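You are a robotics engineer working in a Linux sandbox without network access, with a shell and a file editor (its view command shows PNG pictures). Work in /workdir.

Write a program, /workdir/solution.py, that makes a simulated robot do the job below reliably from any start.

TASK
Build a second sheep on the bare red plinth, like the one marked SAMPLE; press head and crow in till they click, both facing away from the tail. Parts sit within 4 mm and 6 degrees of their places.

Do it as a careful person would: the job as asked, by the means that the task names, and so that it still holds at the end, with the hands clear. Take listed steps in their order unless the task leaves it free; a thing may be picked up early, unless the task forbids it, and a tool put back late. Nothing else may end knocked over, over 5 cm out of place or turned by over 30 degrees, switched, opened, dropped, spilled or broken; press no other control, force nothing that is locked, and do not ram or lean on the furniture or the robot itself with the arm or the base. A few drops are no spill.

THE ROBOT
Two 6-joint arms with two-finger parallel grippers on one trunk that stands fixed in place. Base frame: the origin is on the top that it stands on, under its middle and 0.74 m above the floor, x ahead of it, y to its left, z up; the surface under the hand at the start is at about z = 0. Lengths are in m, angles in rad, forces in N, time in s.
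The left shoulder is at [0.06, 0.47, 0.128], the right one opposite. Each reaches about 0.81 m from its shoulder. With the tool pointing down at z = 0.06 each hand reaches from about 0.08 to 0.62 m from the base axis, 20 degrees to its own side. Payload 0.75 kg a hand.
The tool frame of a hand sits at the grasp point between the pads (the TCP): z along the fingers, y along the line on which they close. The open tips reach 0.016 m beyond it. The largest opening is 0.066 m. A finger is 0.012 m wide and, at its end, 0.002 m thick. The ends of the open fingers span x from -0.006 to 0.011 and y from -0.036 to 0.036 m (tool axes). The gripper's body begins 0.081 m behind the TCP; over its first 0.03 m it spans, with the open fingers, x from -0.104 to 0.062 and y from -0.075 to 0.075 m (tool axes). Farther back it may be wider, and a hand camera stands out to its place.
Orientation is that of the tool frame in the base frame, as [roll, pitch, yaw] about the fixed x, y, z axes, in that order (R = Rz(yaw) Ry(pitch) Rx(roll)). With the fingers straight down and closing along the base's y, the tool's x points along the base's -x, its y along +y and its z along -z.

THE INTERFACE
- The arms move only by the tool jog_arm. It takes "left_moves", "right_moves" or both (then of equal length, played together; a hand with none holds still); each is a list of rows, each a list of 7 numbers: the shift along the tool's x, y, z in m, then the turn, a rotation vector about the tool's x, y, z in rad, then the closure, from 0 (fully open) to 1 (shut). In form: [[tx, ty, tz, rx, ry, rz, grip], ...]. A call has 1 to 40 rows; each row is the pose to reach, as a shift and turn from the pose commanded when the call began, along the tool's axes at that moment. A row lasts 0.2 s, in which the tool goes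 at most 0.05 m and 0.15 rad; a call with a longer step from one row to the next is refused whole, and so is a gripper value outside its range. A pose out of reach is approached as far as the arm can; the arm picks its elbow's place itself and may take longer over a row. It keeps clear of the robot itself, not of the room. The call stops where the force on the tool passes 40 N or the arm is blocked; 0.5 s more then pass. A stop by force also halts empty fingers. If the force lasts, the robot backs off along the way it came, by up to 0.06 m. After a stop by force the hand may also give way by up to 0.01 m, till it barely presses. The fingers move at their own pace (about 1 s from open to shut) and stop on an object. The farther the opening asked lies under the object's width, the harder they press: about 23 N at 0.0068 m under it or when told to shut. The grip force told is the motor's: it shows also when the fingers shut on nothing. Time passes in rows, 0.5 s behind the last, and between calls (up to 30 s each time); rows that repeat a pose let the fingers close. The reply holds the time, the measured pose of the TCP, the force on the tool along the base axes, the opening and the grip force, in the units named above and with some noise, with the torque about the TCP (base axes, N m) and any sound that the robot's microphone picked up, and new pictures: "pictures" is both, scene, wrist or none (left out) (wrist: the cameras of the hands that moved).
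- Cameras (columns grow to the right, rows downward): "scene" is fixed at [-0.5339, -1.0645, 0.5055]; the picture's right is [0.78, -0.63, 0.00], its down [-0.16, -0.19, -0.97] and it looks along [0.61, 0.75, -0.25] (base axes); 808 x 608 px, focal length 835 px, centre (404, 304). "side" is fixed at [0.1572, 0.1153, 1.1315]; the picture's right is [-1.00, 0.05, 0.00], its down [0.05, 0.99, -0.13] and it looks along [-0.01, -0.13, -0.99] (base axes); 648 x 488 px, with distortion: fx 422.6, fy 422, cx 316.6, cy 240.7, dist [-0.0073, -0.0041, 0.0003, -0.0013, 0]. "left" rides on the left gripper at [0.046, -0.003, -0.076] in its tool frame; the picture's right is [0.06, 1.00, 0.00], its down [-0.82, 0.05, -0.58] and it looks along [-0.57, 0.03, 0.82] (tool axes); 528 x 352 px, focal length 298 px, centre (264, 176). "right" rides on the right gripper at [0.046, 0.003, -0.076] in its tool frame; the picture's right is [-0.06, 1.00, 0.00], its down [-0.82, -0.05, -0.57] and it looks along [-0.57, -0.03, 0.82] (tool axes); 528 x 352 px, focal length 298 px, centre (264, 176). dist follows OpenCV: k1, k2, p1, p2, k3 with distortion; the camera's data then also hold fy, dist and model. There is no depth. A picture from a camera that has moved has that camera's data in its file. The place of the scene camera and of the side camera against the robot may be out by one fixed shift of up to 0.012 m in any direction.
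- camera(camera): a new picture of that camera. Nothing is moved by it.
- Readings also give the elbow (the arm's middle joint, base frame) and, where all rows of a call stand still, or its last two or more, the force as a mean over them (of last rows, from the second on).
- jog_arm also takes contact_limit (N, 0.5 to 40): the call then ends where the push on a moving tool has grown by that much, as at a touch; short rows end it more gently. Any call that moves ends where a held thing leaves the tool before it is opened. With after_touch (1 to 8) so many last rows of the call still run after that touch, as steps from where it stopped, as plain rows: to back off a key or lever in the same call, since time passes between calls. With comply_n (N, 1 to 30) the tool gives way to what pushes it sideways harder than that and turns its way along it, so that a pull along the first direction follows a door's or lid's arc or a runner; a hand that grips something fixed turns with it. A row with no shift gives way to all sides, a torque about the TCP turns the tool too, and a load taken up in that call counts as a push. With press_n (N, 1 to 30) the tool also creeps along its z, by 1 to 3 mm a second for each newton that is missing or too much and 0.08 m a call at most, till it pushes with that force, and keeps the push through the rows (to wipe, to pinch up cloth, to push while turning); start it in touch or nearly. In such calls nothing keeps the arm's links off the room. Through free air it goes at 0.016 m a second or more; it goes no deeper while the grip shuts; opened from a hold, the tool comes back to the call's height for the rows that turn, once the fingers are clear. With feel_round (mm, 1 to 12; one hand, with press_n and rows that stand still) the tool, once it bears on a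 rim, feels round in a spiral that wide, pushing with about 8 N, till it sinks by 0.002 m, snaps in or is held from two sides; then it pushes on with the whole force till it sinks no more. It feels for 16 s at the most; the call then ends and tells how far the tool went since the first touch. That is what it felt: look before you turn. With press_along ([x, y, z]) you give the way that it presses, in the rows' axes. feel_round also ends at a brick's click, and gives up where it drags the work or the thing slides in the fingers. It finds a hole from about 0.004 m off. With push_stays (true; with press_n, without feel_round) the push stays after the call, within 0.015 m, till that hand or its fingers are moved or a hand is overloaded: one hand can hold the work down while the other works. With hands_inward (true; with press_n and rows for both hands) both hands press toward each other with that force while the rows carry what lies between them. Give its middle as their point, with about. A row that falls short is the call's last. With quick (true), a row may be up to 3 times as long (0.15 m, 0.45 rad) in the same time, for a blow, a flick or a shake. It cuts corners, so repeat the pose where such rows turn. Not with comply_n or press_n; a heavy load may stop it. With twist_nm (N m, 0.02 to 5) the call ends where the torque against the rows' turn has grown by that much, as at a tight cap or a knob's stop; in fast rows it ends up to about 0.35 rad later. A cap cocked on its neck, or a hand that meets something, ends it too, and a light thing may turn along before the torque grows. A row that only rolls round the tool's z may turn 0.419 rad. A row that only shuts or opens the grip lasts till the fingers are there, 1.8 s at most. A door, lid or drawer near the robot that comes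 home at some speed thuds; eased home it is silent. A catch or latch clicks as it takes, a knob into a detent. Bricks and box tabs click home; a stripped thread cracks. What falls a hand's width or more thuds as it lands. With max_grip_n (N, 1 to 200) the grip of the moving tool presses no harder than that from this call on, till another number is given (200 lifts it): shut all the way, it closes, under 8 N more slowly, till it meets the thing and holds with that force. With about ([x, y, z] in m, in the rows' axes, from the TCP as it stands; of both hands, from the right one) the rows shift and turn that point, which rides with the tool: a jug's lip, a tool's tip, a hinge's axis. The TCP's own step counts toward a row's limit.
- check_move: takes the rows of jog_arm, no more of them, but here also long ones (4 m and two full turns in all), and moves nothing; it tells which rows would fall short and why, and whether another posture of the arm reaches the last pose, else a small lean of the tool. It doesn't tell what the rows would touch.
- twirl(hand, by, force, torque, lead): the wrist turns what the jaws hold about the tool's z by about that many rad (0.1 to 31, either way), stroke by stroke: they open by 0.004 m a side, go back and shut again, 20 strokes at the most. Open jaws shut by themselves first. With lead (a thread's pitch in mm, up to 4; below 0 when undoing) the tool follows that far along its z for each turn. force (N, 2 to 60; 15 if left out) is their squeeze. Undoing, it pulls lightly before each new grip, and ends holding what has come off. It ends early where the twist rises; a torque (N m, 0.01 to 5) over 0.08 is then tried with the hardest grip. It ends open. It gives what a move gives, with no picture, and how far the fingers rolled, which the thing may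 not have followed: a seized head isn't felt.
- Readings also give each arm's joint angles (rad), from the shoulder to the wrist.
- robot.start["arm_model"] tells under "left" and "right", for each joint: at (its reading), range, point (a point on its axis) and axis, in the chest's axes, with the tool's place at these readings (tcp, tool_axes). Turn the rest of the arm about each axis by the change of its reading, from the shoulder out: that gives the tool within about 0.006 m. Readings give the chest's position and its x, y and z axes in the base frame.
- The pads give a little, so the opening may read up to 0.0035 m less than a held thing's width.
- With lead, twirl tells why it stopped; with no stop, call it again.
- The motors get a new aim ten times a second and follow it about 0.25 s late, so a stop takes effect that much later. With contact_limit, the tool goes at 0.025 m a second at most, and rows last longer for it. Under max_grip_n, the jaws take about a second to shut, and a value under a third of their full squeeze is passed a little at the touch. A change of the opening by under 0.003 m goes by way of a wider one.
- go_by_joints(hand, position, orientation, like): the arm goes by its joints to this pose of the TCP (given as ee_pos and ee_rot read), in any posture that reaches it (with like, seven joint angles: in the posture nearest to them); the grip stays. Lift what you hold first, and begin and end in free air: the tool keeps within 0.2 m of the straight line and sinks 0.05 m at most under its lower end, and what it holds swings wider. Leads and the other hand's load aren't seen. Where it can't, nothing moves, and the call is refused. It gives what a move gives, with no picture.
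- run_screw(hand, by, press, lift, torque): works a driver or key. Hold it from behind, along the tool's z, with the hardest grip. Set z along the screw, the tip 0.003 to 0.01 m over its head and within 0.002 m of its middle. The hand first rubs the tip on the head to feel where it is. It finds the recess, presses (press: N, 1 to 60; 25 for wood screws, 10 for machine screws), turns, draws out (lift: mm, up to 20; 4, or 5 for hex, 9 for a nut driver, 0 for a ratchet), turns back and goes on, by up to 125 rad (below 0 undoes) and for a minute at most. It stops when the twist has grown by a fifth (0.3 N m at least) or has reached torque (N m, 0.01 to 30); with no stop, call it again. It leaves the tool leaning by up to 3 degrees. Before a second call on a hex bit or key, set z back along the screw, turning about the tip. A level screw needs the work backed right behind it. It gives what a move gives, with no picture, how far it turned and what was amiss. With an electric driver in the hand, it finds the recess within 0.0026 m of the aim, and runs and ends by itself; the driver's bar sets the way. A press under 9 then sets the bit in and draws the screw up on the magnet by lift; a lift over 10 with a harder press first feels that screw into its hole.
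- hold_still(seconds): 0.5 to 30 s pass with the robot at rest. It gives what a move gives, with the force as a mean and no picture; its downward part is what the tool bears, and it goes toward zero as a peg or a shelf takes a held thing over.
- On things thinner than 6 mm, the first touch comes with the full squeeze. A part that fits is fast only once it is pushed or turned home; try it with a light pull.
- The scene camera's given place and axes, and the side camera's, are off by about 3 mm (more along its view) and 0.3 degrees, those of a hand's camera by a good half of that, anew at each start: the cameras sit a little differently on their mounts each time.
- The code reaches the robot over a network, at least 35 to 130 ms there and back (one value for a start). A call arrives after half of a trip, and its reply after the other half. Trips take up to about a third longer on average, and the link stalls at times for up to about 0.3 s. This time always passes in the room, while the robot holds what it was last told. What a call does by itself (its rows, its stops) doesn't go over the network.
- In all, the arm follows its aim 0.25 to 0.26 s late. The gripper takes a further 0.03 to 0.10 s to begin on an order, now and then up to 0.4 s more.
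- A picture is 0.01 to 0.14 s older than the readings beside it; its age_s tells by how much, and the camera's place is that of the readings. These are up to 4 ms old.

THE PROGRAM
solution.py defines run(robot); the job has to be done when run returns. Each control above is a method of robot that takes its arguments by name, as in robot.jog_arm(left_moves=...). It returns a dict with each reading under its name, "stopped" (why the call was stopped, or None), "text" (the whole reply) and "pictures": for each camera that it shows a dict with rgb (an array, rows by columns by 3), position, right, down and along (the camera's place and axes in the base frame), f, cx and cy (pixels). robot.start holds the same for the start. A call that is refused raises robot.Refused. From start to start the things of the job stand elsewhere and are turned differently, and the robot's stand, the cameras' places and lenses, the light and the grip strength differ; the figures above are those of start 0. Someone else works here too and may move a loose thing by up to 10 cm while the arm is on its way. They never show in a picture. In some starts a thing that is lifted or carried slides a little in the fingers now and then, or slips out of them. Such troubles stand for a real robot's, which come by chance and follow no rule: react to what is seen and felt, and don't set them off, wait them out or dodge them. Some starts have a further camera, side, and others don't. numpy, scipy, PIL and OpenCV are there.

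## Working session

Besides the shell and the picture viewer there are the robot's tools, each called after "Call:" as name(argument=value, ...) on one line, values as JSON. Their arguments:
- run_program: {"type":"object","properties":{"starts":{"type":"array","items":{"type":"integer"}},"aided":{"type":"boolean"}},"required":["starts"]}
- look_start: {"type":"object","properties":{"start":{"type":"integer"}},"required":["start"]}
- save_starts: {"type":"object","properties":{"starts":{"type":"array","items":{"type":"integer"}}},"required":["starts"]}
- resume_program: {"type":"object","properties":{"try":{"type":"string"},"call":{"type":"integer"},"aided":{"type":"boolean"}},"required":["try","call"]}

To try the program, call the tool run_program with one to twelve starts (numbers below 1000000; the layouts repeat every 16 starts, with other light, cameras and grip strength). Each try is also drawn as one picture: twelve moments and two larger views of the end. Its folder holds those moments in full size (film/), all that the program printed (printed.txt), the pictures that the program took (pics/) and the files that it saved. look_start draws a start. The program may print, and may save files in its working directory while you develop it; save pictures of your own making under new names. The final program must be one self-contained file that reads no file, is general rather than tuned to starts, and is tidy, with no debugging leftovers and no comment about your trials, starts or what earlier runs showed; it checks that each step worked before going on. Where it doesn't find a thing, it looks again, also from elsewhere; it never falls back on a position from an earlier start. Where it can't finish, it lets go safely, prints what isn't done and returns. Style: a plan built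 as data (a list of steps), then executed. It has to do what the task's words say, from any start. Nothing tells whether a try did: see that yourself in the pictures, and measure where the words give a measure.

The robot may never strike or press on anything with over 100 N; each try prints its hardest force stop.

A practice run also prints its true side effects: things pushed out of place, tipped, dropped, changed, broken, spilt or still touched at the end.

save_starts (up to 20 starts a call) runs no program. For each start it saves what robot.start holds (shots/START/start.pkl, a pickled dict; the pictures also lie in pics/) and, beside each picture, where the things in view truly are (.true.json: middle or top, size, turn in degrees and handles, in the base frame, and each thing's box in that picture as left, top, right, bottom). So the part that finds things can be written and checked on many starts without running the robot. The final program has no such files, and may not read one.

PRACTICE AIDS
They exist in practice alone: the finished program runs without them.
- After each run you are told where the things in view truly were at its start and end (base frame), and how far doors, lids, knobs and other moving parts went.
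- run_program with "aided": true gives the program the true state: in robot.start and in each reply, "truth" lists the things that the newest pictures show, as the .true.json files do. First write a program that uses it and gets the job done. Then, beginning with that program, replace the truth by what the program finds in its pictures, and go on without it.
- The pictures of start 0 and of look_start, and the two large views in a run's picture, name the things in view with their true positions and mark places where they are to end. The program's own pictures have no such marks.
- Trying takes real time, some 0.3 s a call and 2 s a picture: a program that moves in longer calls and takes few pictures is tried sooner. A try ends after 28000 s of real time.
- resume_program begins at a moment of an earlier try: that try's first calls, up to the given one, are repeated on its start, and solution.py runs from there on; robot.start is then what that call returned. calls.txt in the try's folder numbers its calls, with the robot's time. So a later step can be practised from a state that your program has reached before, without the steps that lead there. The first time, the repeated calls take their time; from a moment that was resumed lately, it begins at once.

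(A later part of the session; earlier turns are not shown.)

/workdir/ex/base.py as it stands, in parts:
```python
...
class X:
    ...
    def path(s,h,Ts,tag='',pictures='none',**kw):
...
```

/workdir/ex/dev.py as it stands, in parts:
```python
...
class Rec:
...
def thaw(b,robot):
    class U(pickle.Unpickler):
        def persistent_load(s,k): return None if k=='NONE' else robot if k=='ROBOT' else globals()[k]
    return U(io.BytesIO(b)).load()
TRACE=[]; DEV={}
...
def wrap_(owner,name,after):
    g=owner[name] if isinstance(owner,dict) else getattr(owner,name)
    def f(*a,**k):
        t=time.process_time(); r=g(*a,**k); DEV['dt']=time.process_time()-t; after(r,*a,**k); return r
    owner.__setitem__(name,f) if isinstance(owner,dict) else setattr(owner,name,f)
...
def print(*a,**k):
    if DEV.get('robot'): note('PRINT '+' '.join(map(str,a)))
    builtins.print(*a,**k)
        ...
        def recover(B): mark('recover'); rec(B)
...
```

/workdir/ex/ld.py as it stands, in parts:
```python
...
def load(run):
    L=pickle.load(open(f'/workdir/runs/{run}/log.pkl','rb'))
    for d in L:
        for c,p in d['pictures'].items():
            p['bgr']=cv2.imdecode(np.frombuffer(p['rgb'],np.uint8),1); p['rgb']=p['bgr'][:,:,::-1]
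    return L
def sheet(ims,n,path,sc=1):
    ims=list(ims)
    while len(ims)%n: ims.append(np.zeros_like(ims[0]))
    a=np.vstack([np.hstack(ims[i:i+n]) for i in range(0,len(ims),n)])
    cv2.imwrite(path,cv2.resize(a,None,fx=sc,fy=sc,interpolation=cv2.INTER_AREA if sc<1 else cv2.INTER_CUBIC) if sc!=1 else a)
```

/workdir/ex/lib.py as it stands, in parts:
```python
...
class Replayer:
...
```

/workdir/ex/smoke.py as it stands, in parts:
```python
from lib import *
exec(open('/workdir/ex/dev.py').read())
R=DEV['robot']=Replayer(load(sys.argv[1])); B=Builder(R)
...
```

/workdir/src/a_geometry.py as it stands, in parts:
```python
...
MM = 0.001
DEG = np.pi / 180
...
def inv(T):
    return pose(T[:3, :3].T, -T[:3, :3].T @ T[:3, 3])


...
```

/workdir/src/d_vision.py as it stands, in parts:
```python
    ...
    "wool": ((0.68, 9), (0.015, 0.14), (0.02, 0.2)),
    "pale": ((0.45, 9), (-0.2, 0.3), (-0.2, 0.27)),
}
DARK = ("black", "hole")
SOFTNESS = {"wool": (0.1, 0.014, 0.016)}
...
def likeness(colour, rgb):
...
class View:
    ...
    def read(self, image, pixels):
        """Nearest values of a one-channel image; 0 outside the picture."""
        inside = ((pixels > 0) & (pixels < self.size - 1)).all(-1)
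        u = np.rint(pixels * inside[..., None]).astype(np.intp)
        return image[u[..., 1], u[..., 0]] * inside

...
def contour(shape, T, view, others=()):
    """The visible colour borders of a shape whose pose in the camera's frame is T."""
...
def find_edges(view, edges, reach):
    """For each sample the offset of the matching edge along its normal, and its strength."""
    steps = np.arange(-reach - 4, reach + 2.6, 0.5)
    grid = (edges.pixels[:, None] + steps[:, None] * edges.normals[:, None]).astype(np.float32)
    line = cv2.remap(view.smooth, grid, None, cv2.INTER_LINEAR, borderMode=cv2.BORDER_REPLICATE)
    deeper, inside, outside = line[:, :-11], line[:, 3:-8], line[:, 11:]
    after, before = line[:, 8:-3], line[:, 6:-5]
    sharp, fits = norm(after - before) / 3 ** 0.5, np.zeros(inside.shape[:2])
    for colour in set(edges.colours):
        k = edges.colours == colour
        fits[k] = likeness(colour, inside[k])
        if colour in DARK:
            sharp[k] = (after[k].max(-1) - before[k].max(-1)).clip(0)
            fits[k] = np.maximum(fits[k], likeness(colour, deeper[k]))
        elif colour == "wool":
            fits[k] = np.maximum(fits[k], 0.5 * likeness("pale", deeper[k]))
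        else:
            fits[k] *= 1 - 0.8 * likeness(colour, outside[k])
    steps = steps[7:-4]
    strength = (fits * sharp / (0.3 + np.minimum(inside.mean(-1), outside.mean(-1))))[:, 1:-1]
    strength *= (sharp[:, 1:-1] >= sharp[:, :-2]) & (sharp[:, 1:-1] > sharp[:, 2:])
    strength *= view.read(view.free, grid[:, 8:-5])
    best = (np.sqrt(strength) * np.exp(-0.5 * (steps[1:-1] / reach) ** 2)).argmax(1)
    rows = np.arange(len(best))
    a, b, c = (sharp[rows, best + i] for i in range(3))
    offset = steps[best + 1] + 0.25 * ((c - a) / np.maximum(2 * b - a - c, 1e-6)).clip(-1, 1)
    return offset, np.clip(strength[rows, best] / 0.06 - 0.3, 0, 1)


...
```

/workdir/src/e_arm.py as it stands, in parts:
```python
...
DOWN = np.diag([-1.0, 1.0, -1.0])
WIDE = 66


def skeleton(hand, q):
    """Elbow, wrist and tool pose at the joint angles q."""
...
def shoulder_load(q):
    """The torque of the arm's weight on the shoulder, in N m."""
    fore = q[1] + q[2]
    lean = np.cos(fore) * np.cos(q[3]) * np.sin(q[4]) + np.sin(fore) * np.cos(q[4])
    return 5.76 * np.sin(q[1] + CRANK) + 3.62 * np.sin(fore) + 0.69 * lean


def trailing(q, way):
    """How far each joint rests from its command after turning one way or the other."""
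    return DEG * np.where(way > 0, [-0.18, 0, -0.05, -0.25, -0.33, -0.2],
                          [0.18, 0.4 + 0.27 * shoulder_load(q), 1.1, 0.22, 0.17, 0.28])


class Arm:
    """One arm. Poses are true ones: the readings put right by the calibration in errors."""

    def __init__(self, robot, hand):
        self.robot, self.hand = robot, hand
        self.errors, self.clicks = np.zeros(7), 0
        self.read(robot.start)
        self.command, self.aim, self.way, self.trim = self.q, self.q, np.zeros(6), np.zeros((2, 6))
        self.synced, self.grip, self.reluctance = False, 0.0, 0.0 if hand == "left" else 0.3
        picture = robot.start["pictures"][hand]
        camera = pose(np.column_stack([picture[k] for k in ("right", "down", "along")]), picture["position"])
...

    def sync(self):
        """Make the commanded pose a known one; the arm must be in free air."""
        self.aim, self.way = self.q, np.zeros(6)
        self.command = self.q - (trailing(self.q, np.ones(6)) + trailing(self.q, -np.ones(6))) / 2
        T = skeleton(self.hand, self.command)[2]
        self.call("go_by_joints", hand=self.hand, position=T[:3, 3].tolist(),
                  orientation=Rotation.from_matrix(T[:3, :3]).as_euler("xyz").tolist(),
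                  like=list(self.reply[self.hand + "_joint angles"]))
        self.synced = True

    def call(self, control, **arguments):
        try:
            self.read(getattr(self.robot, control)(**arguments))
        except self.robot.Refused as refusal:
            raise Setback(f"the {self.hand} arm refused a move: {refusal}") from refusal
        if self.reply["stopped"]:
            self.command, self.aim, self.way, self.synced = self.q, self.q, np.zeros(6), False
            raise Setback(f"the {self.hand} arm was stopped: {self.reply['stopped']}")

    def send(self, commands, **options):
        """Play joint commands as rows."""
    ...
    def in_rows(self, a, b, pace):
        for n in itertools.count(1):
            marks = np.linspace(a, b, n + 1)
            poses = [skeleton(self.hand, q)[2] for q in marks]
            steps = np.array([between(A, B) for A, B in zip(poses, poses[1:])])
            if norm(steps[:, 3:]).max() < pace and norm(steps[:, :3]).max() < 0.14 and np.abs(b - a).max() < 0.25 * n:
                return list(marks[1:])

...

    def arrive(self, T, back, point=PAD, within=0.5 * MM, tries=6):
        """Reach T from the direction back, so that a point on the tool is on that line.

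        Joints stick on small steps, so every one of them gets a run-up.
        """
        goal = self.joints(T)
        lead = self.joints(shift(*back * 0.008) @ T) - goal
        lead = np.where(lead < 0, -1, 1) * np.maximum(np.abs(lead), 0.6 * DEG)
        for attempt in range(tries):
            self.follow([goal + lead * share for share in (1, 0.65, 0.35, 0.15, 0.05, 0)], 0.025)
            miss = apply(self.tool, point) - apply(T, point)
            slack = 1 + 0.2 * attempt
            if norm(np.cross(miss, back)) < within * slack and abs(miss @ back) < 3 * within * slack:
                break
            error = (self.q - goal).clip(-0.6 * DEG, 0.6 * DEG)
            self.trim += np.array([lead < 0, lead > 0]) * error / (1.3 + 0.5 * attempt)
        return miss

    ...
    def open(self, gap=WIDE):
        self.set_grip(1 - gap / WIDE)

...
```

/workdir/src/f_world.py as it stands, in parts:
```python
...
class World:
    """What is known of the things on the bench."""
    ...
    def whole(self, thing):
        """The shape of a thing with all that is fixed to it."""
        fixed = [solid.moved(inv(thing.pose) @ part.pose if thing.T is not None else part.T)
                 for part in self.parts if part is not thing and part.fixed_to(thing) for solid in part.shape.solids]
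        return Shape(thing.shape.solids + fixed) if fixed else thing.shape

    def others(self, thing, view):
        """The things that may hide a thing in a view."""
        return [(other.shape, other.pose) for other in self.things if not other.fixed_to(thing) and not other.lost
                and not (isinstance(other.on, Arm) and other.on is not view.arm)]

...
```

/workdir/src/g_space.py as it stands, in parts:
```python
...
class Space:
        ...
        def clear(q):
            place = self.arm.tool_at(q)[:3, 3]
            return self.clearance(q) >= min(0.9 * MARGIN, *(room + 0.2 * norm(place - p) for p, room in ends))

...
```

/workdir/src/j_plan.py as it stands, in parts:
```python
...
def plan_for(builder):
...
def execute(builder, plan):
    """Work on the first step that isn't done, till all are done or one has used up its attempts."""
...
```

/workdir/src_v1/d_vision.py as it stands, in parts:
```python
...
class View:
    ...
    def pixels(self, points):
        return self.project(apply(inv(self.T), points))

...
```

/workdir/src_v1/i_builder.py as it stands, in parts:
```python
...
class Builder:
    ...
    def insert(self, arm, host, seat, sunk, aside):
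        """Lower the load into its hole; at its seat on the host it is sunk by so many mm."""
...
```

View /workdir/v/b.png

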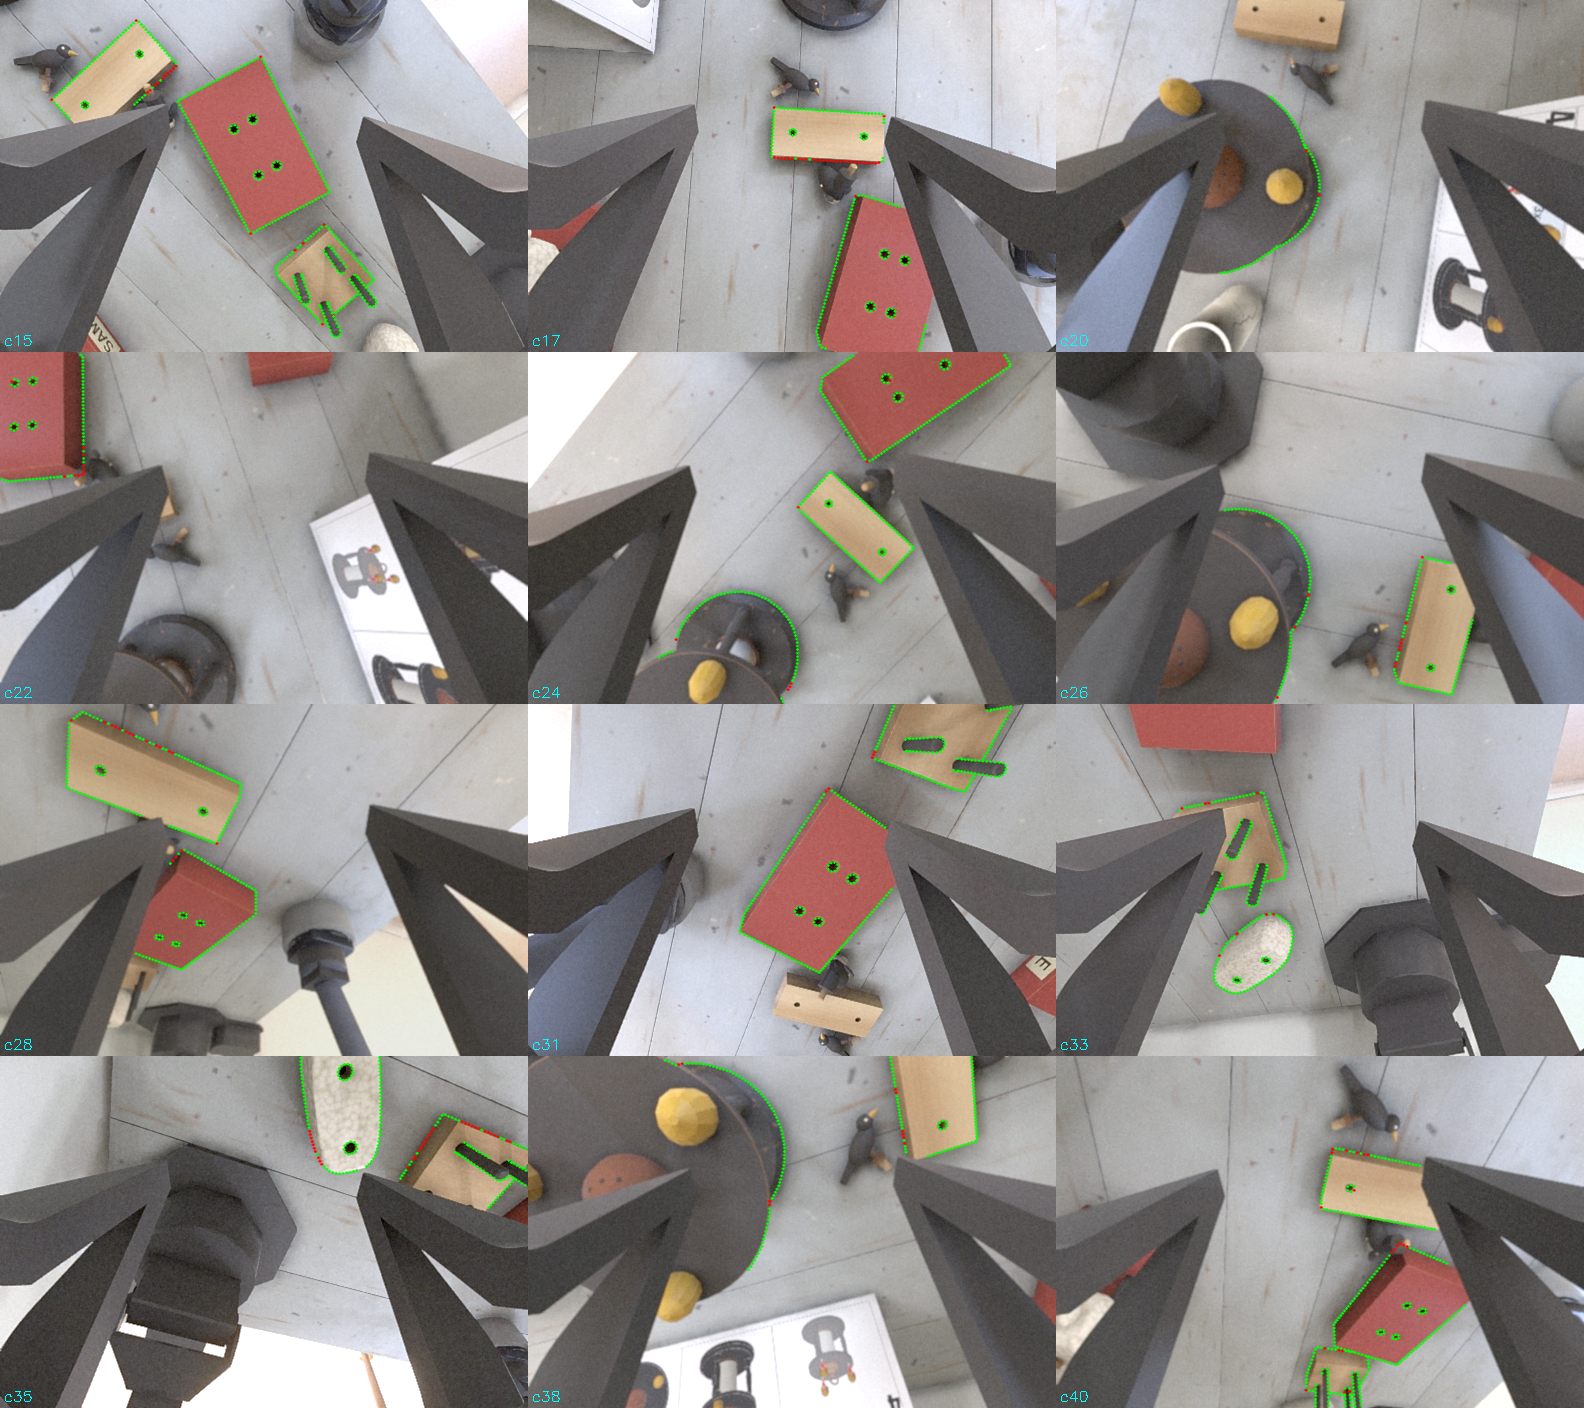

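View /workdir/v/a.png

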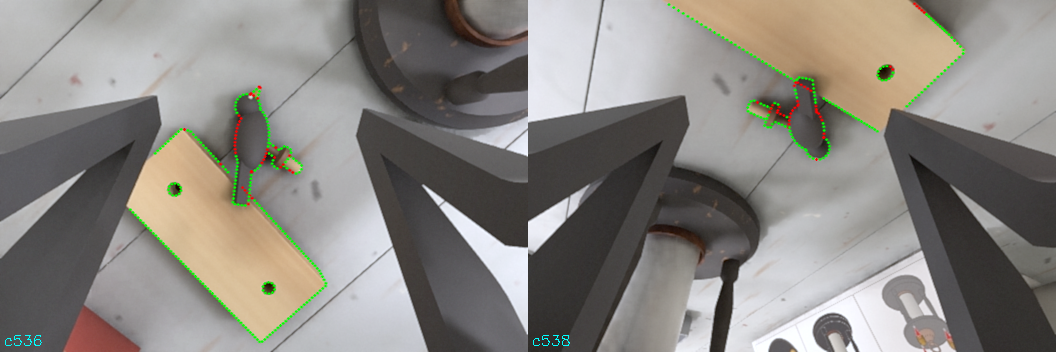

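```bash
cd /workdir && export OMP_NUM_THREADS=1 && cat ex/ld.py && cat > ex/zf.py <<'EOF'
# zf.py NAME RUN:lo-hi ... : replays and draws, enlarged, the fits of one thing (searches and tracked fits)
from lib import *
import io,contextlib,os
if os.path.exists('/workdir/v/a.png'): os.remove('/workdir/v/a.png')
exec(open('/workdir/ex/dev.py').read())
name=sys.argv[1]; ims=[]; S={}
def zoom(W,thing,f,tag):
    R=DEV['robot']
    if thing.name!=name or not S['lo']<=R.i<=S['hi']: return
    for s in f.sightings:
        v=s.view; e=contour(W.whole(thing),s.T,v,[(o,inv(v.T)@P) for o,P in W.others(thing,v)])
        if not len(e.points): continue
        o,w=find_edges(v,e,2); c=(e.pixels.min(0)+e.pixels.max(0))/2; size=max(60,np.ptp(e.pixels,axis=0).max()+24); sc=380/size
        M=np.array([[sc,0,190-sc*c[0]],[0,sc,190-sc*c[1]]]); im=(255*np.clip(v.rgb*.6,0,1)**.7).astype(np.uint8)[:,:,::-1]
        im=cv2.warpAffine(np.ascontiguousarray(im),M,(380,380),flags=cv2.INTER_CUBIC)
        for u,n,a,b in zip(e.pixels,e.normals,o,w):
            col=(0,255,0) if b>.7 and abs(a)<1.3 else (0,255,255) if b>.1 and abs(a)<1.3 else (255,0,255) if b>.1 else (0,0,255)
            cv2.circle(im,tuple(np.rint((M[:,:2]@u+M[:,2])*8).astype(int)),12,col,-1,cv2.LINE_AA,3)
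        cv2.putText(im,f"{S['run'][4:]} c{R.i} {tag} {f.support:.2f}",(3,372),0,.5,(255,255,0),1); ims.append(im)
_s=World.search; _r=World.refit
def se(W,t,*a,**k):
    f=_s(W,t,*a,**k)
    if f: zoom(W,t,f,'search')
    return f
def re_(W,t,*a,starts=1,**k):
    f=_r(W,t,*a,starts=starts,**k)
    if starts>1: zoom(W,t,f,'track')
    return f
World.search=se; World.refit=re_
def _sn(v,B,arm):
    if DEV['robot'].i>S['hi']: raise SystemExit
wrap_(Builder,'snap',_sn)
for a in sys.argv[2:]:
    S['run'],r=a.split(':'); S['lo'],S['hi']=map(int,(r+'-'+r).split('-')[:2]); R=DEV['robot']=Replayer(load(S['run'])); TRACE.clear()
    C=pickle.load(open(f"/workdir/runs/{S['run']}/checks.pkl",'rb')); base=C[0][0]; k=max(i for i in C if C[i][0]-base<=S['lo'])
    B=thaw(C[k][2],R); R.i=C[k][0]-base; R.arms=B.arms; R.last=B.left.reply
    try:
        with contextlib.redirect_stdout(io.StringIO()):
            if C[k][1]=='recover': B.recover()
            execute(B,plan_for(B))
    except SystemExit: pass
    except Exception as e: traceback.print_exc(limit=-3)
    DEV['robot']=None; print('\n'.join(t for t in TRACE if S['lo']<=int(t.split()[0][1:])<=S['hi'] and name in t))
if ims: sheet(ims[-12:],min(4,len(ims)),'/workdir/v/a.png')
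EOF
python ex/zf.py crow 016_start10:370-379 016_start8:534-539
```

```text
import sys; sys.path.insert(0,'/workdir/ex')
from base import *
np.set_printoptions(suppress=True,linewidth=200,precision=3)
def load(run):
    L=pickle.load(open(f'/workdir/runs/{run}/log.pkl','rb'))
    for d in L:
        for c,p in d['pictures'].items():
            p['bgr']=cv2.imdecode(np.frombuffer(p['rgb'],np.uint8),1); p['rgb']=p['bgr'][:,:,::-1]
    return L
def sheet(ims,n,path,sc=1):
    ims=list(ims)
    while len(ims)%n: ims.append(np.zeros_like(ims[0]))
    a=np.vstack([np.hstack(ims[i:i+n]) for i in range(0,len(ims),n)])
    cv2.imwrite(path,cv2.resize(a,None,fx=sc,fy=sc,interpolation=cv2.INTER_AREA if sc<1 else cv2.INTER_CUBIC) if sc!=1 else a)
c372 search crow s=0.57/123 m=0.55 at [282.  67.  12.] tilt 88
c375 search crow s=0.57/42 m=0.57 at [281.  67.   8.] tilt 110
c379 search crow s=0.54/117 m=0.55 at [283.  67.  12.] tilt 88
c538 search crow s=0.65/143 m=0.62 at [289. -75.  16.] tilt 79
```

View /workdir/v/a.png

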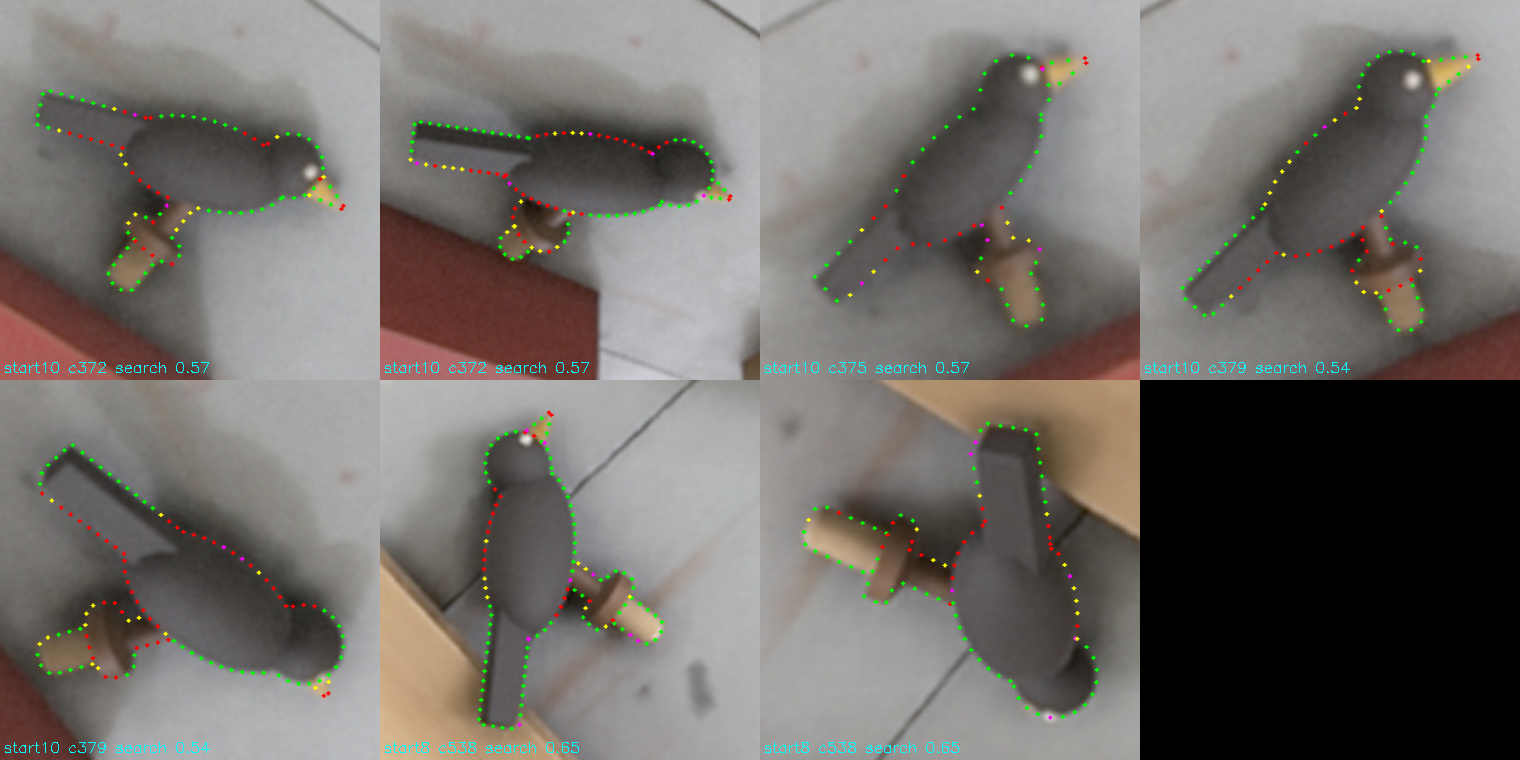

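```bash
cd /workdir && ls -la src ex/zf.py && cp -r src src_v2
ls runs/016_start0 runs/016_start0/pics | head -20; python - <<'EOF'
import pickle
L=pickle.load(open('/workdir/runs/016_start0/log.pkl','rb'))
for d in L[::-1]:
    if d.get('truth'):
        for t in d['truth']: print(t)
        break
EOF
for s in 2 3 4 5 6 7 9 11; do echo "== $s"; grep PRINT runs/016_start$s/trace.txt | cut -c1-110 | head -4; done
```

```text
-rw-r--r-- 1 agent agent 2416 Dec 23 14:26 ex/zf.py

src:
total 112
drwxr-xr-x  2 agent agent  4096 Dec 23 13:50 .
drwxr-xr-x 10 agent agent  4096 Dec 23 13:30 ..
-rw-r--r--  1 agent agent  2061 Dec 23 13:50 a_geometry.py
-rw-r--r--  1 agent agent  4768 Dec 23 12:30 b_shapes.py
-rw-r--r--  1 agent agent  4436 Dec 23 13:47 c_things.py
-rw-r--r--  1 agent agent 14237 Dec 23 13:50 d_vision.py
-rw-r--r--  1 agent agent  9442 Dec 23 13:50 e_arm.py
-rw-r--r--  1 agent agent 13050 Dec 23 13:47 f_world.py
-rw-r--r--  1 agent agent  7677 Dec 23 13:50 g_space.py
-rw-r--r--  1 agent agent  7237 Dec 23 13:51 h_grips.py
-rw-r--r--  1 agent agent 18888 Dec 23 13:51 i_builder.py
-rw-r--r--  1 agent agent  1911 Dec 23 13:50 j_plan.py
runs/016_start0:
calls.txt
checks.pkl
film
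film.png
log.pkl
pics
printed.txt
solution.py
trace.txt

runs/016_start0/pics:
000_left.json
000_left.png
000_right.json
000_right.png
000_scene.json
000_scene.png
000_side.json
000_side.png
{'name': 'red drilled plinth', 'centre': [0.322, 0.173, 0.02], 'size': [0.18, 0.11, 0.04], 'yaw': 179.0, 'tilt': 0, 'foot_top_z': [0.0, 0.04]}
{'name': 'black dowel leg', 'centre': [0.353, 0.185, 0.06], 'size': [0.01, 0.01, 0.08], 'yaw': -82.0, 'tilt': 0, 'foot_top_z': [0.02, 0.1]}
{'name': 'black dowel leg', 'centre': [0.353, 0.161, 0.06], 'size': [0.01, 0.01, 0.08], 'yaw': -146.0, 'tilt': 1, 'foot_top_z': [0.02, 0.1]}
{'name': 'black dowel leg', 'centre': [0.291, 0.186, 0.06], 'size': [0.01, 0.01, 0.08], 'yaw': -99.0, 'tilt': 0, 'foot_top_z': [0.02, 0.1]}
{'name': 'black dowel leg', 'centre': [0.291, 0.161, 0.06], 'size': [0.01, 0.01, 0.08], 'yaw': -103.0, 'tilt': 1, 'foot_top_z': [0.02, 0.1]}
{'name': 'woolly sheep body', 'centre': [0.317, 0.173, 0.115], 'size': [0.135, 0.057, 0.06], 'yaw': -179.0, 'tilt': 0, 'foot_top_z': [0.085, 0.145]}
{'name': 'black sheep head', 'centre': [0.368, 0.174, 0.163], 'size': [0.048, 0.054, 0.062], 'yaw': -179.0, 'tilt': 1, 'foot_top_z': [0.131, 0.194]}
{'name': 'wooden crow', 'centre': [0.293, 0.173, 0.162], 'size': [0.08, 0.018, 0.062], 'yaw': 178.0, 'tilt': 0, 'foot_top_z': [0.131, 0.194]}
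{'name': 'yellow acorn finial', 'centre': [0.224, -0.304, 0.175], 'size': [0.025, 0.025, 0.031], 'yaw': -90.0, 'tilt': 0, 'foot_top_z': [0.16, 0.191]}
{'name': 'yellow acorn finial', 'centre': [0.317, -0.25, 0.175], 'size': [0.025, 0.025, 0.031], 'yaw': -90.0, 'tilt': 0, 'foot_top_z': [0.16, 0.191]}
{'name': 'cracked chimney', 'centre': [0.265, -0.405, 0.062], 'size': [0.056, 0.056, 0.124], 'yaw': -90.0, 'tilt': 0, 'foot_top_z': [0.0, 0.124]}
{'name': 'round lantern roof', 'centre': [0.255, -0.25, 0.189], 'size': [0.156, 0.156, 0.079], 'yaw': -90.0, 'tilt': 0, 'foot_top_z': [0.15, 0.229]}
{'name': 'scrap tray', 'centre': [0.275, -0.54, 0.015], 'size': [0.12, 0.16, 0.03], 'yaw': -90.0, 'tilt': 0, 'foot_top_z': [0.0, 0.03]}
{'name': 'yellow acorn finial', 'centre': [0.224, -0.196, 0.175], 'size': [0.025, 0.025, 0.031], 'yaw': -90.0, 'tilt': 0, 'foot_top_z': [0.16, 0.191]}
{'name': 'white chimney', 'centre': [0.255, -0.25, 0.086], 'size': [0.056, 0.056, 0.124], 'yaw': -90.0, 'tilt': 0, 'foot_top_z': [0.024, 0.148]}
{'name': 'leaflet', 'centre': [0.584, -0.33, 0.133], 'size': [0.42, 0.193, 0.265], 'yaw': -90.0, 'tilt': 0, 'foot_top_z': [0.0, 0.265]}
== 2
c73 PRINT put leg 1 in place: the leg did not enter its hole
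c126 PRINT press leg 1 home: the leg did not go home
c154 PRINT press leg 1 home: the leg did not go home
c177 PRINT press leg 1 home: the leg did not go home
== 3
c37 PRINT put leg 1 in place: the leg is not where it was
c38 PRINT put leg 1 in place: the leg is not where it was
c39 PRINT put leg 1 in place: the leg is not where it was
c40 PRINT put leg 1 in place: the leg is not where it was
== 4
c107 PRINT press leg 1 home: the leg did not go home
c129 PRINT press leg 1 home: the leg did not go home
c155 PRINT press leg 1 home: the leg did not go home
c176 PRINT press leg 1 home: the leg did not go home
== 5
c57 PRINT put leg 1 in place: the leg did not enter its hole
c77 PRINT put leg 1 in place: the leg did not enter its hole
c126 PRINT press leg 1 home: the leg did not go home
c166 PRINT put leg 2 in place: the leg did not enter its hole
== 6
c38 PRINT put leg 1 in place: the leg is not where it was
c39 PRINT put leg 1 in place: the leg is not where it was
c40 PRINT put leg 1 in place: the leg is not where it was
c41 PRINT put leg 1 in place: the leg is not where it was
== 7
c63 PRINT put leg 1 in place: the leg did not enter its hole
c81 PRINT put leg 1 in place: the leg did not enter its hole
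c95 PRINT put leg 1 in place: the leg did not enter its hole
c121 PRINT put leg 1 in place: the leg is not where it was
== 9
c48 PRINT put leg 1 in place: the leg did not enter its hole
c67 PRINT put leg 1 in place: the leg did not enter its hole
c85 PRINT put leg 1 in place: the leg did not enter its hole
c100 PRINT put leg 1 in place: the leg is not where it was
== 11
c127 PRINT put leg 3 in place: no free way for the left arm
c127 PRINT put leg 3 in place: no free way for the left arm
c127 PRINT put leg 3 in place: no free way for the left arm
c127 PRINT put leg 3 in place: no free way for the left arm
```

View /workdir/start0/pics/000_side.png

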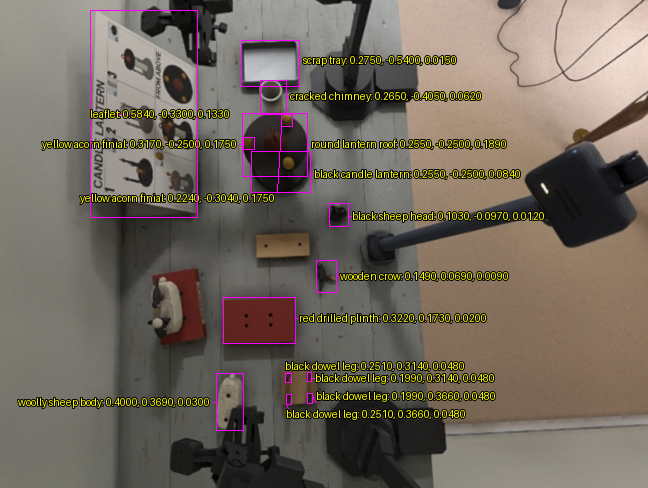

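```bash
cd /workdir && ls shots | head -30; python - <<'EOF'
import json,glob
for s in range(16):
    T={}
    for f in glob.glob(f'shots/{s}/pics/*.true.json')+glob.glob(f'shots/{s}/*.true.json'):
        d=json.load(open(f)); d=d if isinstance(d,list) else d.get('things',d)
        for t in d: T[t['name']]=t
    print(s,' | '.join(f"{k[:6] if k!='head' else k} {[round(x*1000) for x in T[n]['centre']]} y{T[n]['yaw']:.0f} t{T[n]['tilt']}" for k,n in (('plinth','red drilled plinth'),('sample','finished sample sheep'),('body','woolly sheep body'),('head','black sheep head'),('crow','wooden crow')) if n in T))
EOF
```

```text
0
1
10
1000
1001
11
12
13
14
15
16
18
19
2
20
21
22
23
24
25
26
27
28
29
3
30
31
4
5
50002
0 plinth [322, 173, 20] y179 t0 | body [400, 369, 30] y-97 t0 | head [103, -97, 12] y-7 t67 | crow [149, 69, 9] y65 t88
1 plinth [181, 54, 20] y76 t0 | body [258, 397, 30] y32 t0 | head [244, -68, 21] y135 t132 | crow [307, -193, 8] y-57 t87
2 plinth [370, 83, 20] y-177 t0 | body [502, 234, 30] y-42 t0 | head [210, 58, 12] y-26 t67 | crow [449, -64, 9] y-97 t88
3 plinth [398, 64, 20] y-44 t0 | body [398, 270, 30] y107 t0 | head [210, 97, 12] y33 t67 | crow [412, -205, 9] y135 t88
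4 plinth [281, 72, 20] y-79 t0 | sample [578, 86, 97] y-116 t0 | body [420, 217, 30] y-105 t0 | head [378, 32, 12] y-115 t67 | crow [381, -259, 8] y38 t88
5 plinth [278, 92, 20] y-3 t0 | sample [529, 25, 97] y-73 t0 | body [491, 296, 30] y-79 t0 | head [170, -159, 12] y1 t67 | crow [162, 19, 9] y-14 t88
6 plinth [403, 52, 20] y53 t0 | sample [577, 83, 97] y-92 t0 | body [312, 334, 30] y-163 t0 | head [167, -36, 12] y-3 t67 | crow [422, -151, 9] y-3 t88
7 plinth [386, 63, 20] y101 t0 | sample [546, 95, 97] y-87 t0 | body [233, 144, 30] y90 t0 | head [197, -73, 12] y120 t67 | crow [466, -70, 9] y167 t88
8 plinth [274, 186, 20] y97 t0 | body [366, 407, 30] y75 t0 | head [103, 49, 12] y-46 t67 | crow [281, -77, 14] y108 t79
9 plinth [227, 66, 20] y176 t0 | body [435, 203, 30] y-60 t0 | head [204, 249, 12] y144 t67 | crow [212, -77, 8] y63 t87
10 plinth [154, 84, 20] y0 t0 | body [442, 113, 30] y-87 t0 | head [427, -90, 18] y96 t115 | crow [286, 72, 9] y85 t88
11 plinth [189, 92, 20] y90 t0 | sample [592, 58, 97] y-79 t0 | body [460, 243, 30] y-169 t0 | head [297, 9, 12] y165 t67 | crow [392, 127, 8] y33 t87
12 plinth [413, 286, 20] y180 t0 | body [339, 23, 30] y-71 t0 | head [312, -143, 41] y-108 t0 | crow [172, 134, 8] y94 t87
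13 plinth [356, 107, 20] y-172 t0 | sample [559, 5, 97] y-92 t0 | body [551, 191, 30] y148 t0 | head [186, -207, 12] y-64 t67 | crow [399, -141, 9] y0 t88
14 plinth [133, 256, 20] y82 t0 | body [423, 208, 30] y54 t0 | head [186, 37, 12] y45 t67 | crow [303, -109, 9] y-18 t88
15 plinth [375, 105, 20] y25 t0 | body [467, 279, 30] y-173 t0 | head [155, 189, 12] y-167 t67 | crow [187, -166, 9] y70 t88
```

```bash
cd /workdir && grep -h "grip head\|grip crow\|grip body" runs/016_start*/trace.txt | grep -v NONE | cut -c1-120; cat > ex/p3.py <<'EOF'
import re
def sub(f,a,b,n=1):
    p='/workdir/src/'+f; s=open(p).read(); assert s.count(a)>=1,(f,a[:60]); assert n==0 or s.count(a)==n,(f,a[:60],s.count(a)); open(p,'w').write(s.replace(a,b))
def between(f,a,b,new):
    p='/workdir/src/'+f; s=open(p).read(); i=s.index(a); j=s.index(b,i) if b else len(s); open(p,'w').write(s[:i]+new+s[j:])
EOF
cat > /tmp/e.py <<'EOF'
import sys; sys.path.insert(0,'/workdir/ex')
from p3 import *
sub('d_vision.py','''    "pale": ((0.45, 9), (-0.2, 0.3), (-0.2, 0.27)),
''','''    "pale": ((0.45, 9), (-0.2, 0.3), (-0.2, 0.27)),
    "dull": ((-1, 0.85), (-0.25, 0.22), (-0.3, 0.24)),
''')
sub('d_vision.py','''            fits[k] = np.maximum(fits[k], likeness(colour, deeper[k]))
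''','''            fits[k] = np.maximum.reduce([fits[k], likeness(colour, deeper[k]), 0.6 * likeness("dull", inside[k])])
''')
between('e_arm.py','    return DEG * np.where(way > 0,','\n\nclass Arm','''    load = shoulder_load(q)
    return DEG * np.where(way > 0, [-0.2, 0.08 * load - 0.2, 0, -0.22, -0.3, -0.2],
                          [0.2, 0.29 * load + 0.6, 1, 0.21, 0.22, 0.24])
''')
between('e_arm.py','    def sync(self):','    def call(self','''    def slack(self):
        """Aim at the present posture; gives the command at which no joint pushes either way."""
        self.aim, self.way = self.q, np.zeros(6)
        return self.q - (trailing(self.q, np.ones(6)) + trailing(self.q, -np.ones(6))) / 2

    def relax(self):
        self.send(self.in_rows(self.command, self.slack(), 0.012))

    def sync(self):
        """Make the commanded pose a known one; the arm must be in free air."""
        self.command = self.slack()
        T = skeleton(self.hand, self.command)[2]
        self.call("go_by_joints", hand=self.hand, position=T[:3, 3].tolist(),
                  orientation=Rotation.from_matrix(T[:3, :3]).as_euler("xyz").tolist(),
                  like=list(self.reply[self.hand + "_joint angles"]))
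        self.synced = True

''')
sub('e_arm.py','within=0.5 * MM, tries=6','within=0.7 * MM, tries=6')
sub('e_arm.py','np.maximum(np.abs(lead), 0.6 * DEG)','np.maximum(np.abs(lead), RUN_UP)')
sub('e_arm.py','WIDE = 66\n','RUN_UP = np.array([0.6, 1.2, 0.7, 0.6, 0.6, 0.6]) * DEG\nWIDE = 66\n')
EOF
python /tmp/e.py && export OMP_NUM_THREADS=1 && python ex/zf.py leg 016_start3:35-37 016_start6:36-38 016_start7:117-121 016_start9:96-100 | cut -c1-140
```

```text
c267 grip body 0.1s left cost 0.66 w57/66 at [ 0.  0. 35.] slope 0 tilt 0
c303 grip head 1.4s left cost 1.35 w22/36 at [-1. -1.  9.] slope 70 tilt 11
c353 grip crow 3.1s left cost 1.38 w16/30 at [-0. -1.  2.] slope 75 tilt 12
c219 grip body 0.2s left cost 1.37 w57/66 at [ 0.  0. 35.] slope 20 tilt 20
c275 grip head 5.3s left cost 2.50 w22/31 at [-1. -1.  8.] slope 110 tilt 23
c299 grip head 0.9s left cost 1.28 w22/36 at [-1. -1.  9.] slope 70 tilt 12
c422 grip body 0.1s left cost 0.67 w57/66 at [ 0.  0. 35.] slope 0 tilt 0
c467 grip head 3.1s left cost 1.08 w22/36 at [-1. -1.  9.] slope 70 tilt 12
c35 leg* s=0.66/21 m=0.66 [2.1 2.8 0.1] [-3.4  2.7 -0.8]
c37 leg* s=0.76/21 m=0.76 [-1.5 -2.5 -0.1] [ 3.1 -2.   0.5]
c36 leg* s=0.87/41 m=0.87 [0.2 0.6 0. ] [-0.6  0.3  0. ]
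c38 leg* s=0.54/25 m=0.54 [-0. -0. -0.] [ 0.  -0.1 -0.1]
c121 leg* s=0.70/39 m=0.70 [-0.4 -1.2  0. ] [ 1.5 -0.5  0.1]
c96 leg* s=0.61/21 m=0.61 [-1.  -0.6 -0.1] [ 0.7 -1.3 -0.3]
c100 leg* s=0.46/16 m=0.46 [-0.2 -0.2 -0. ] [ 0.2 -0.3 -0.1]
```

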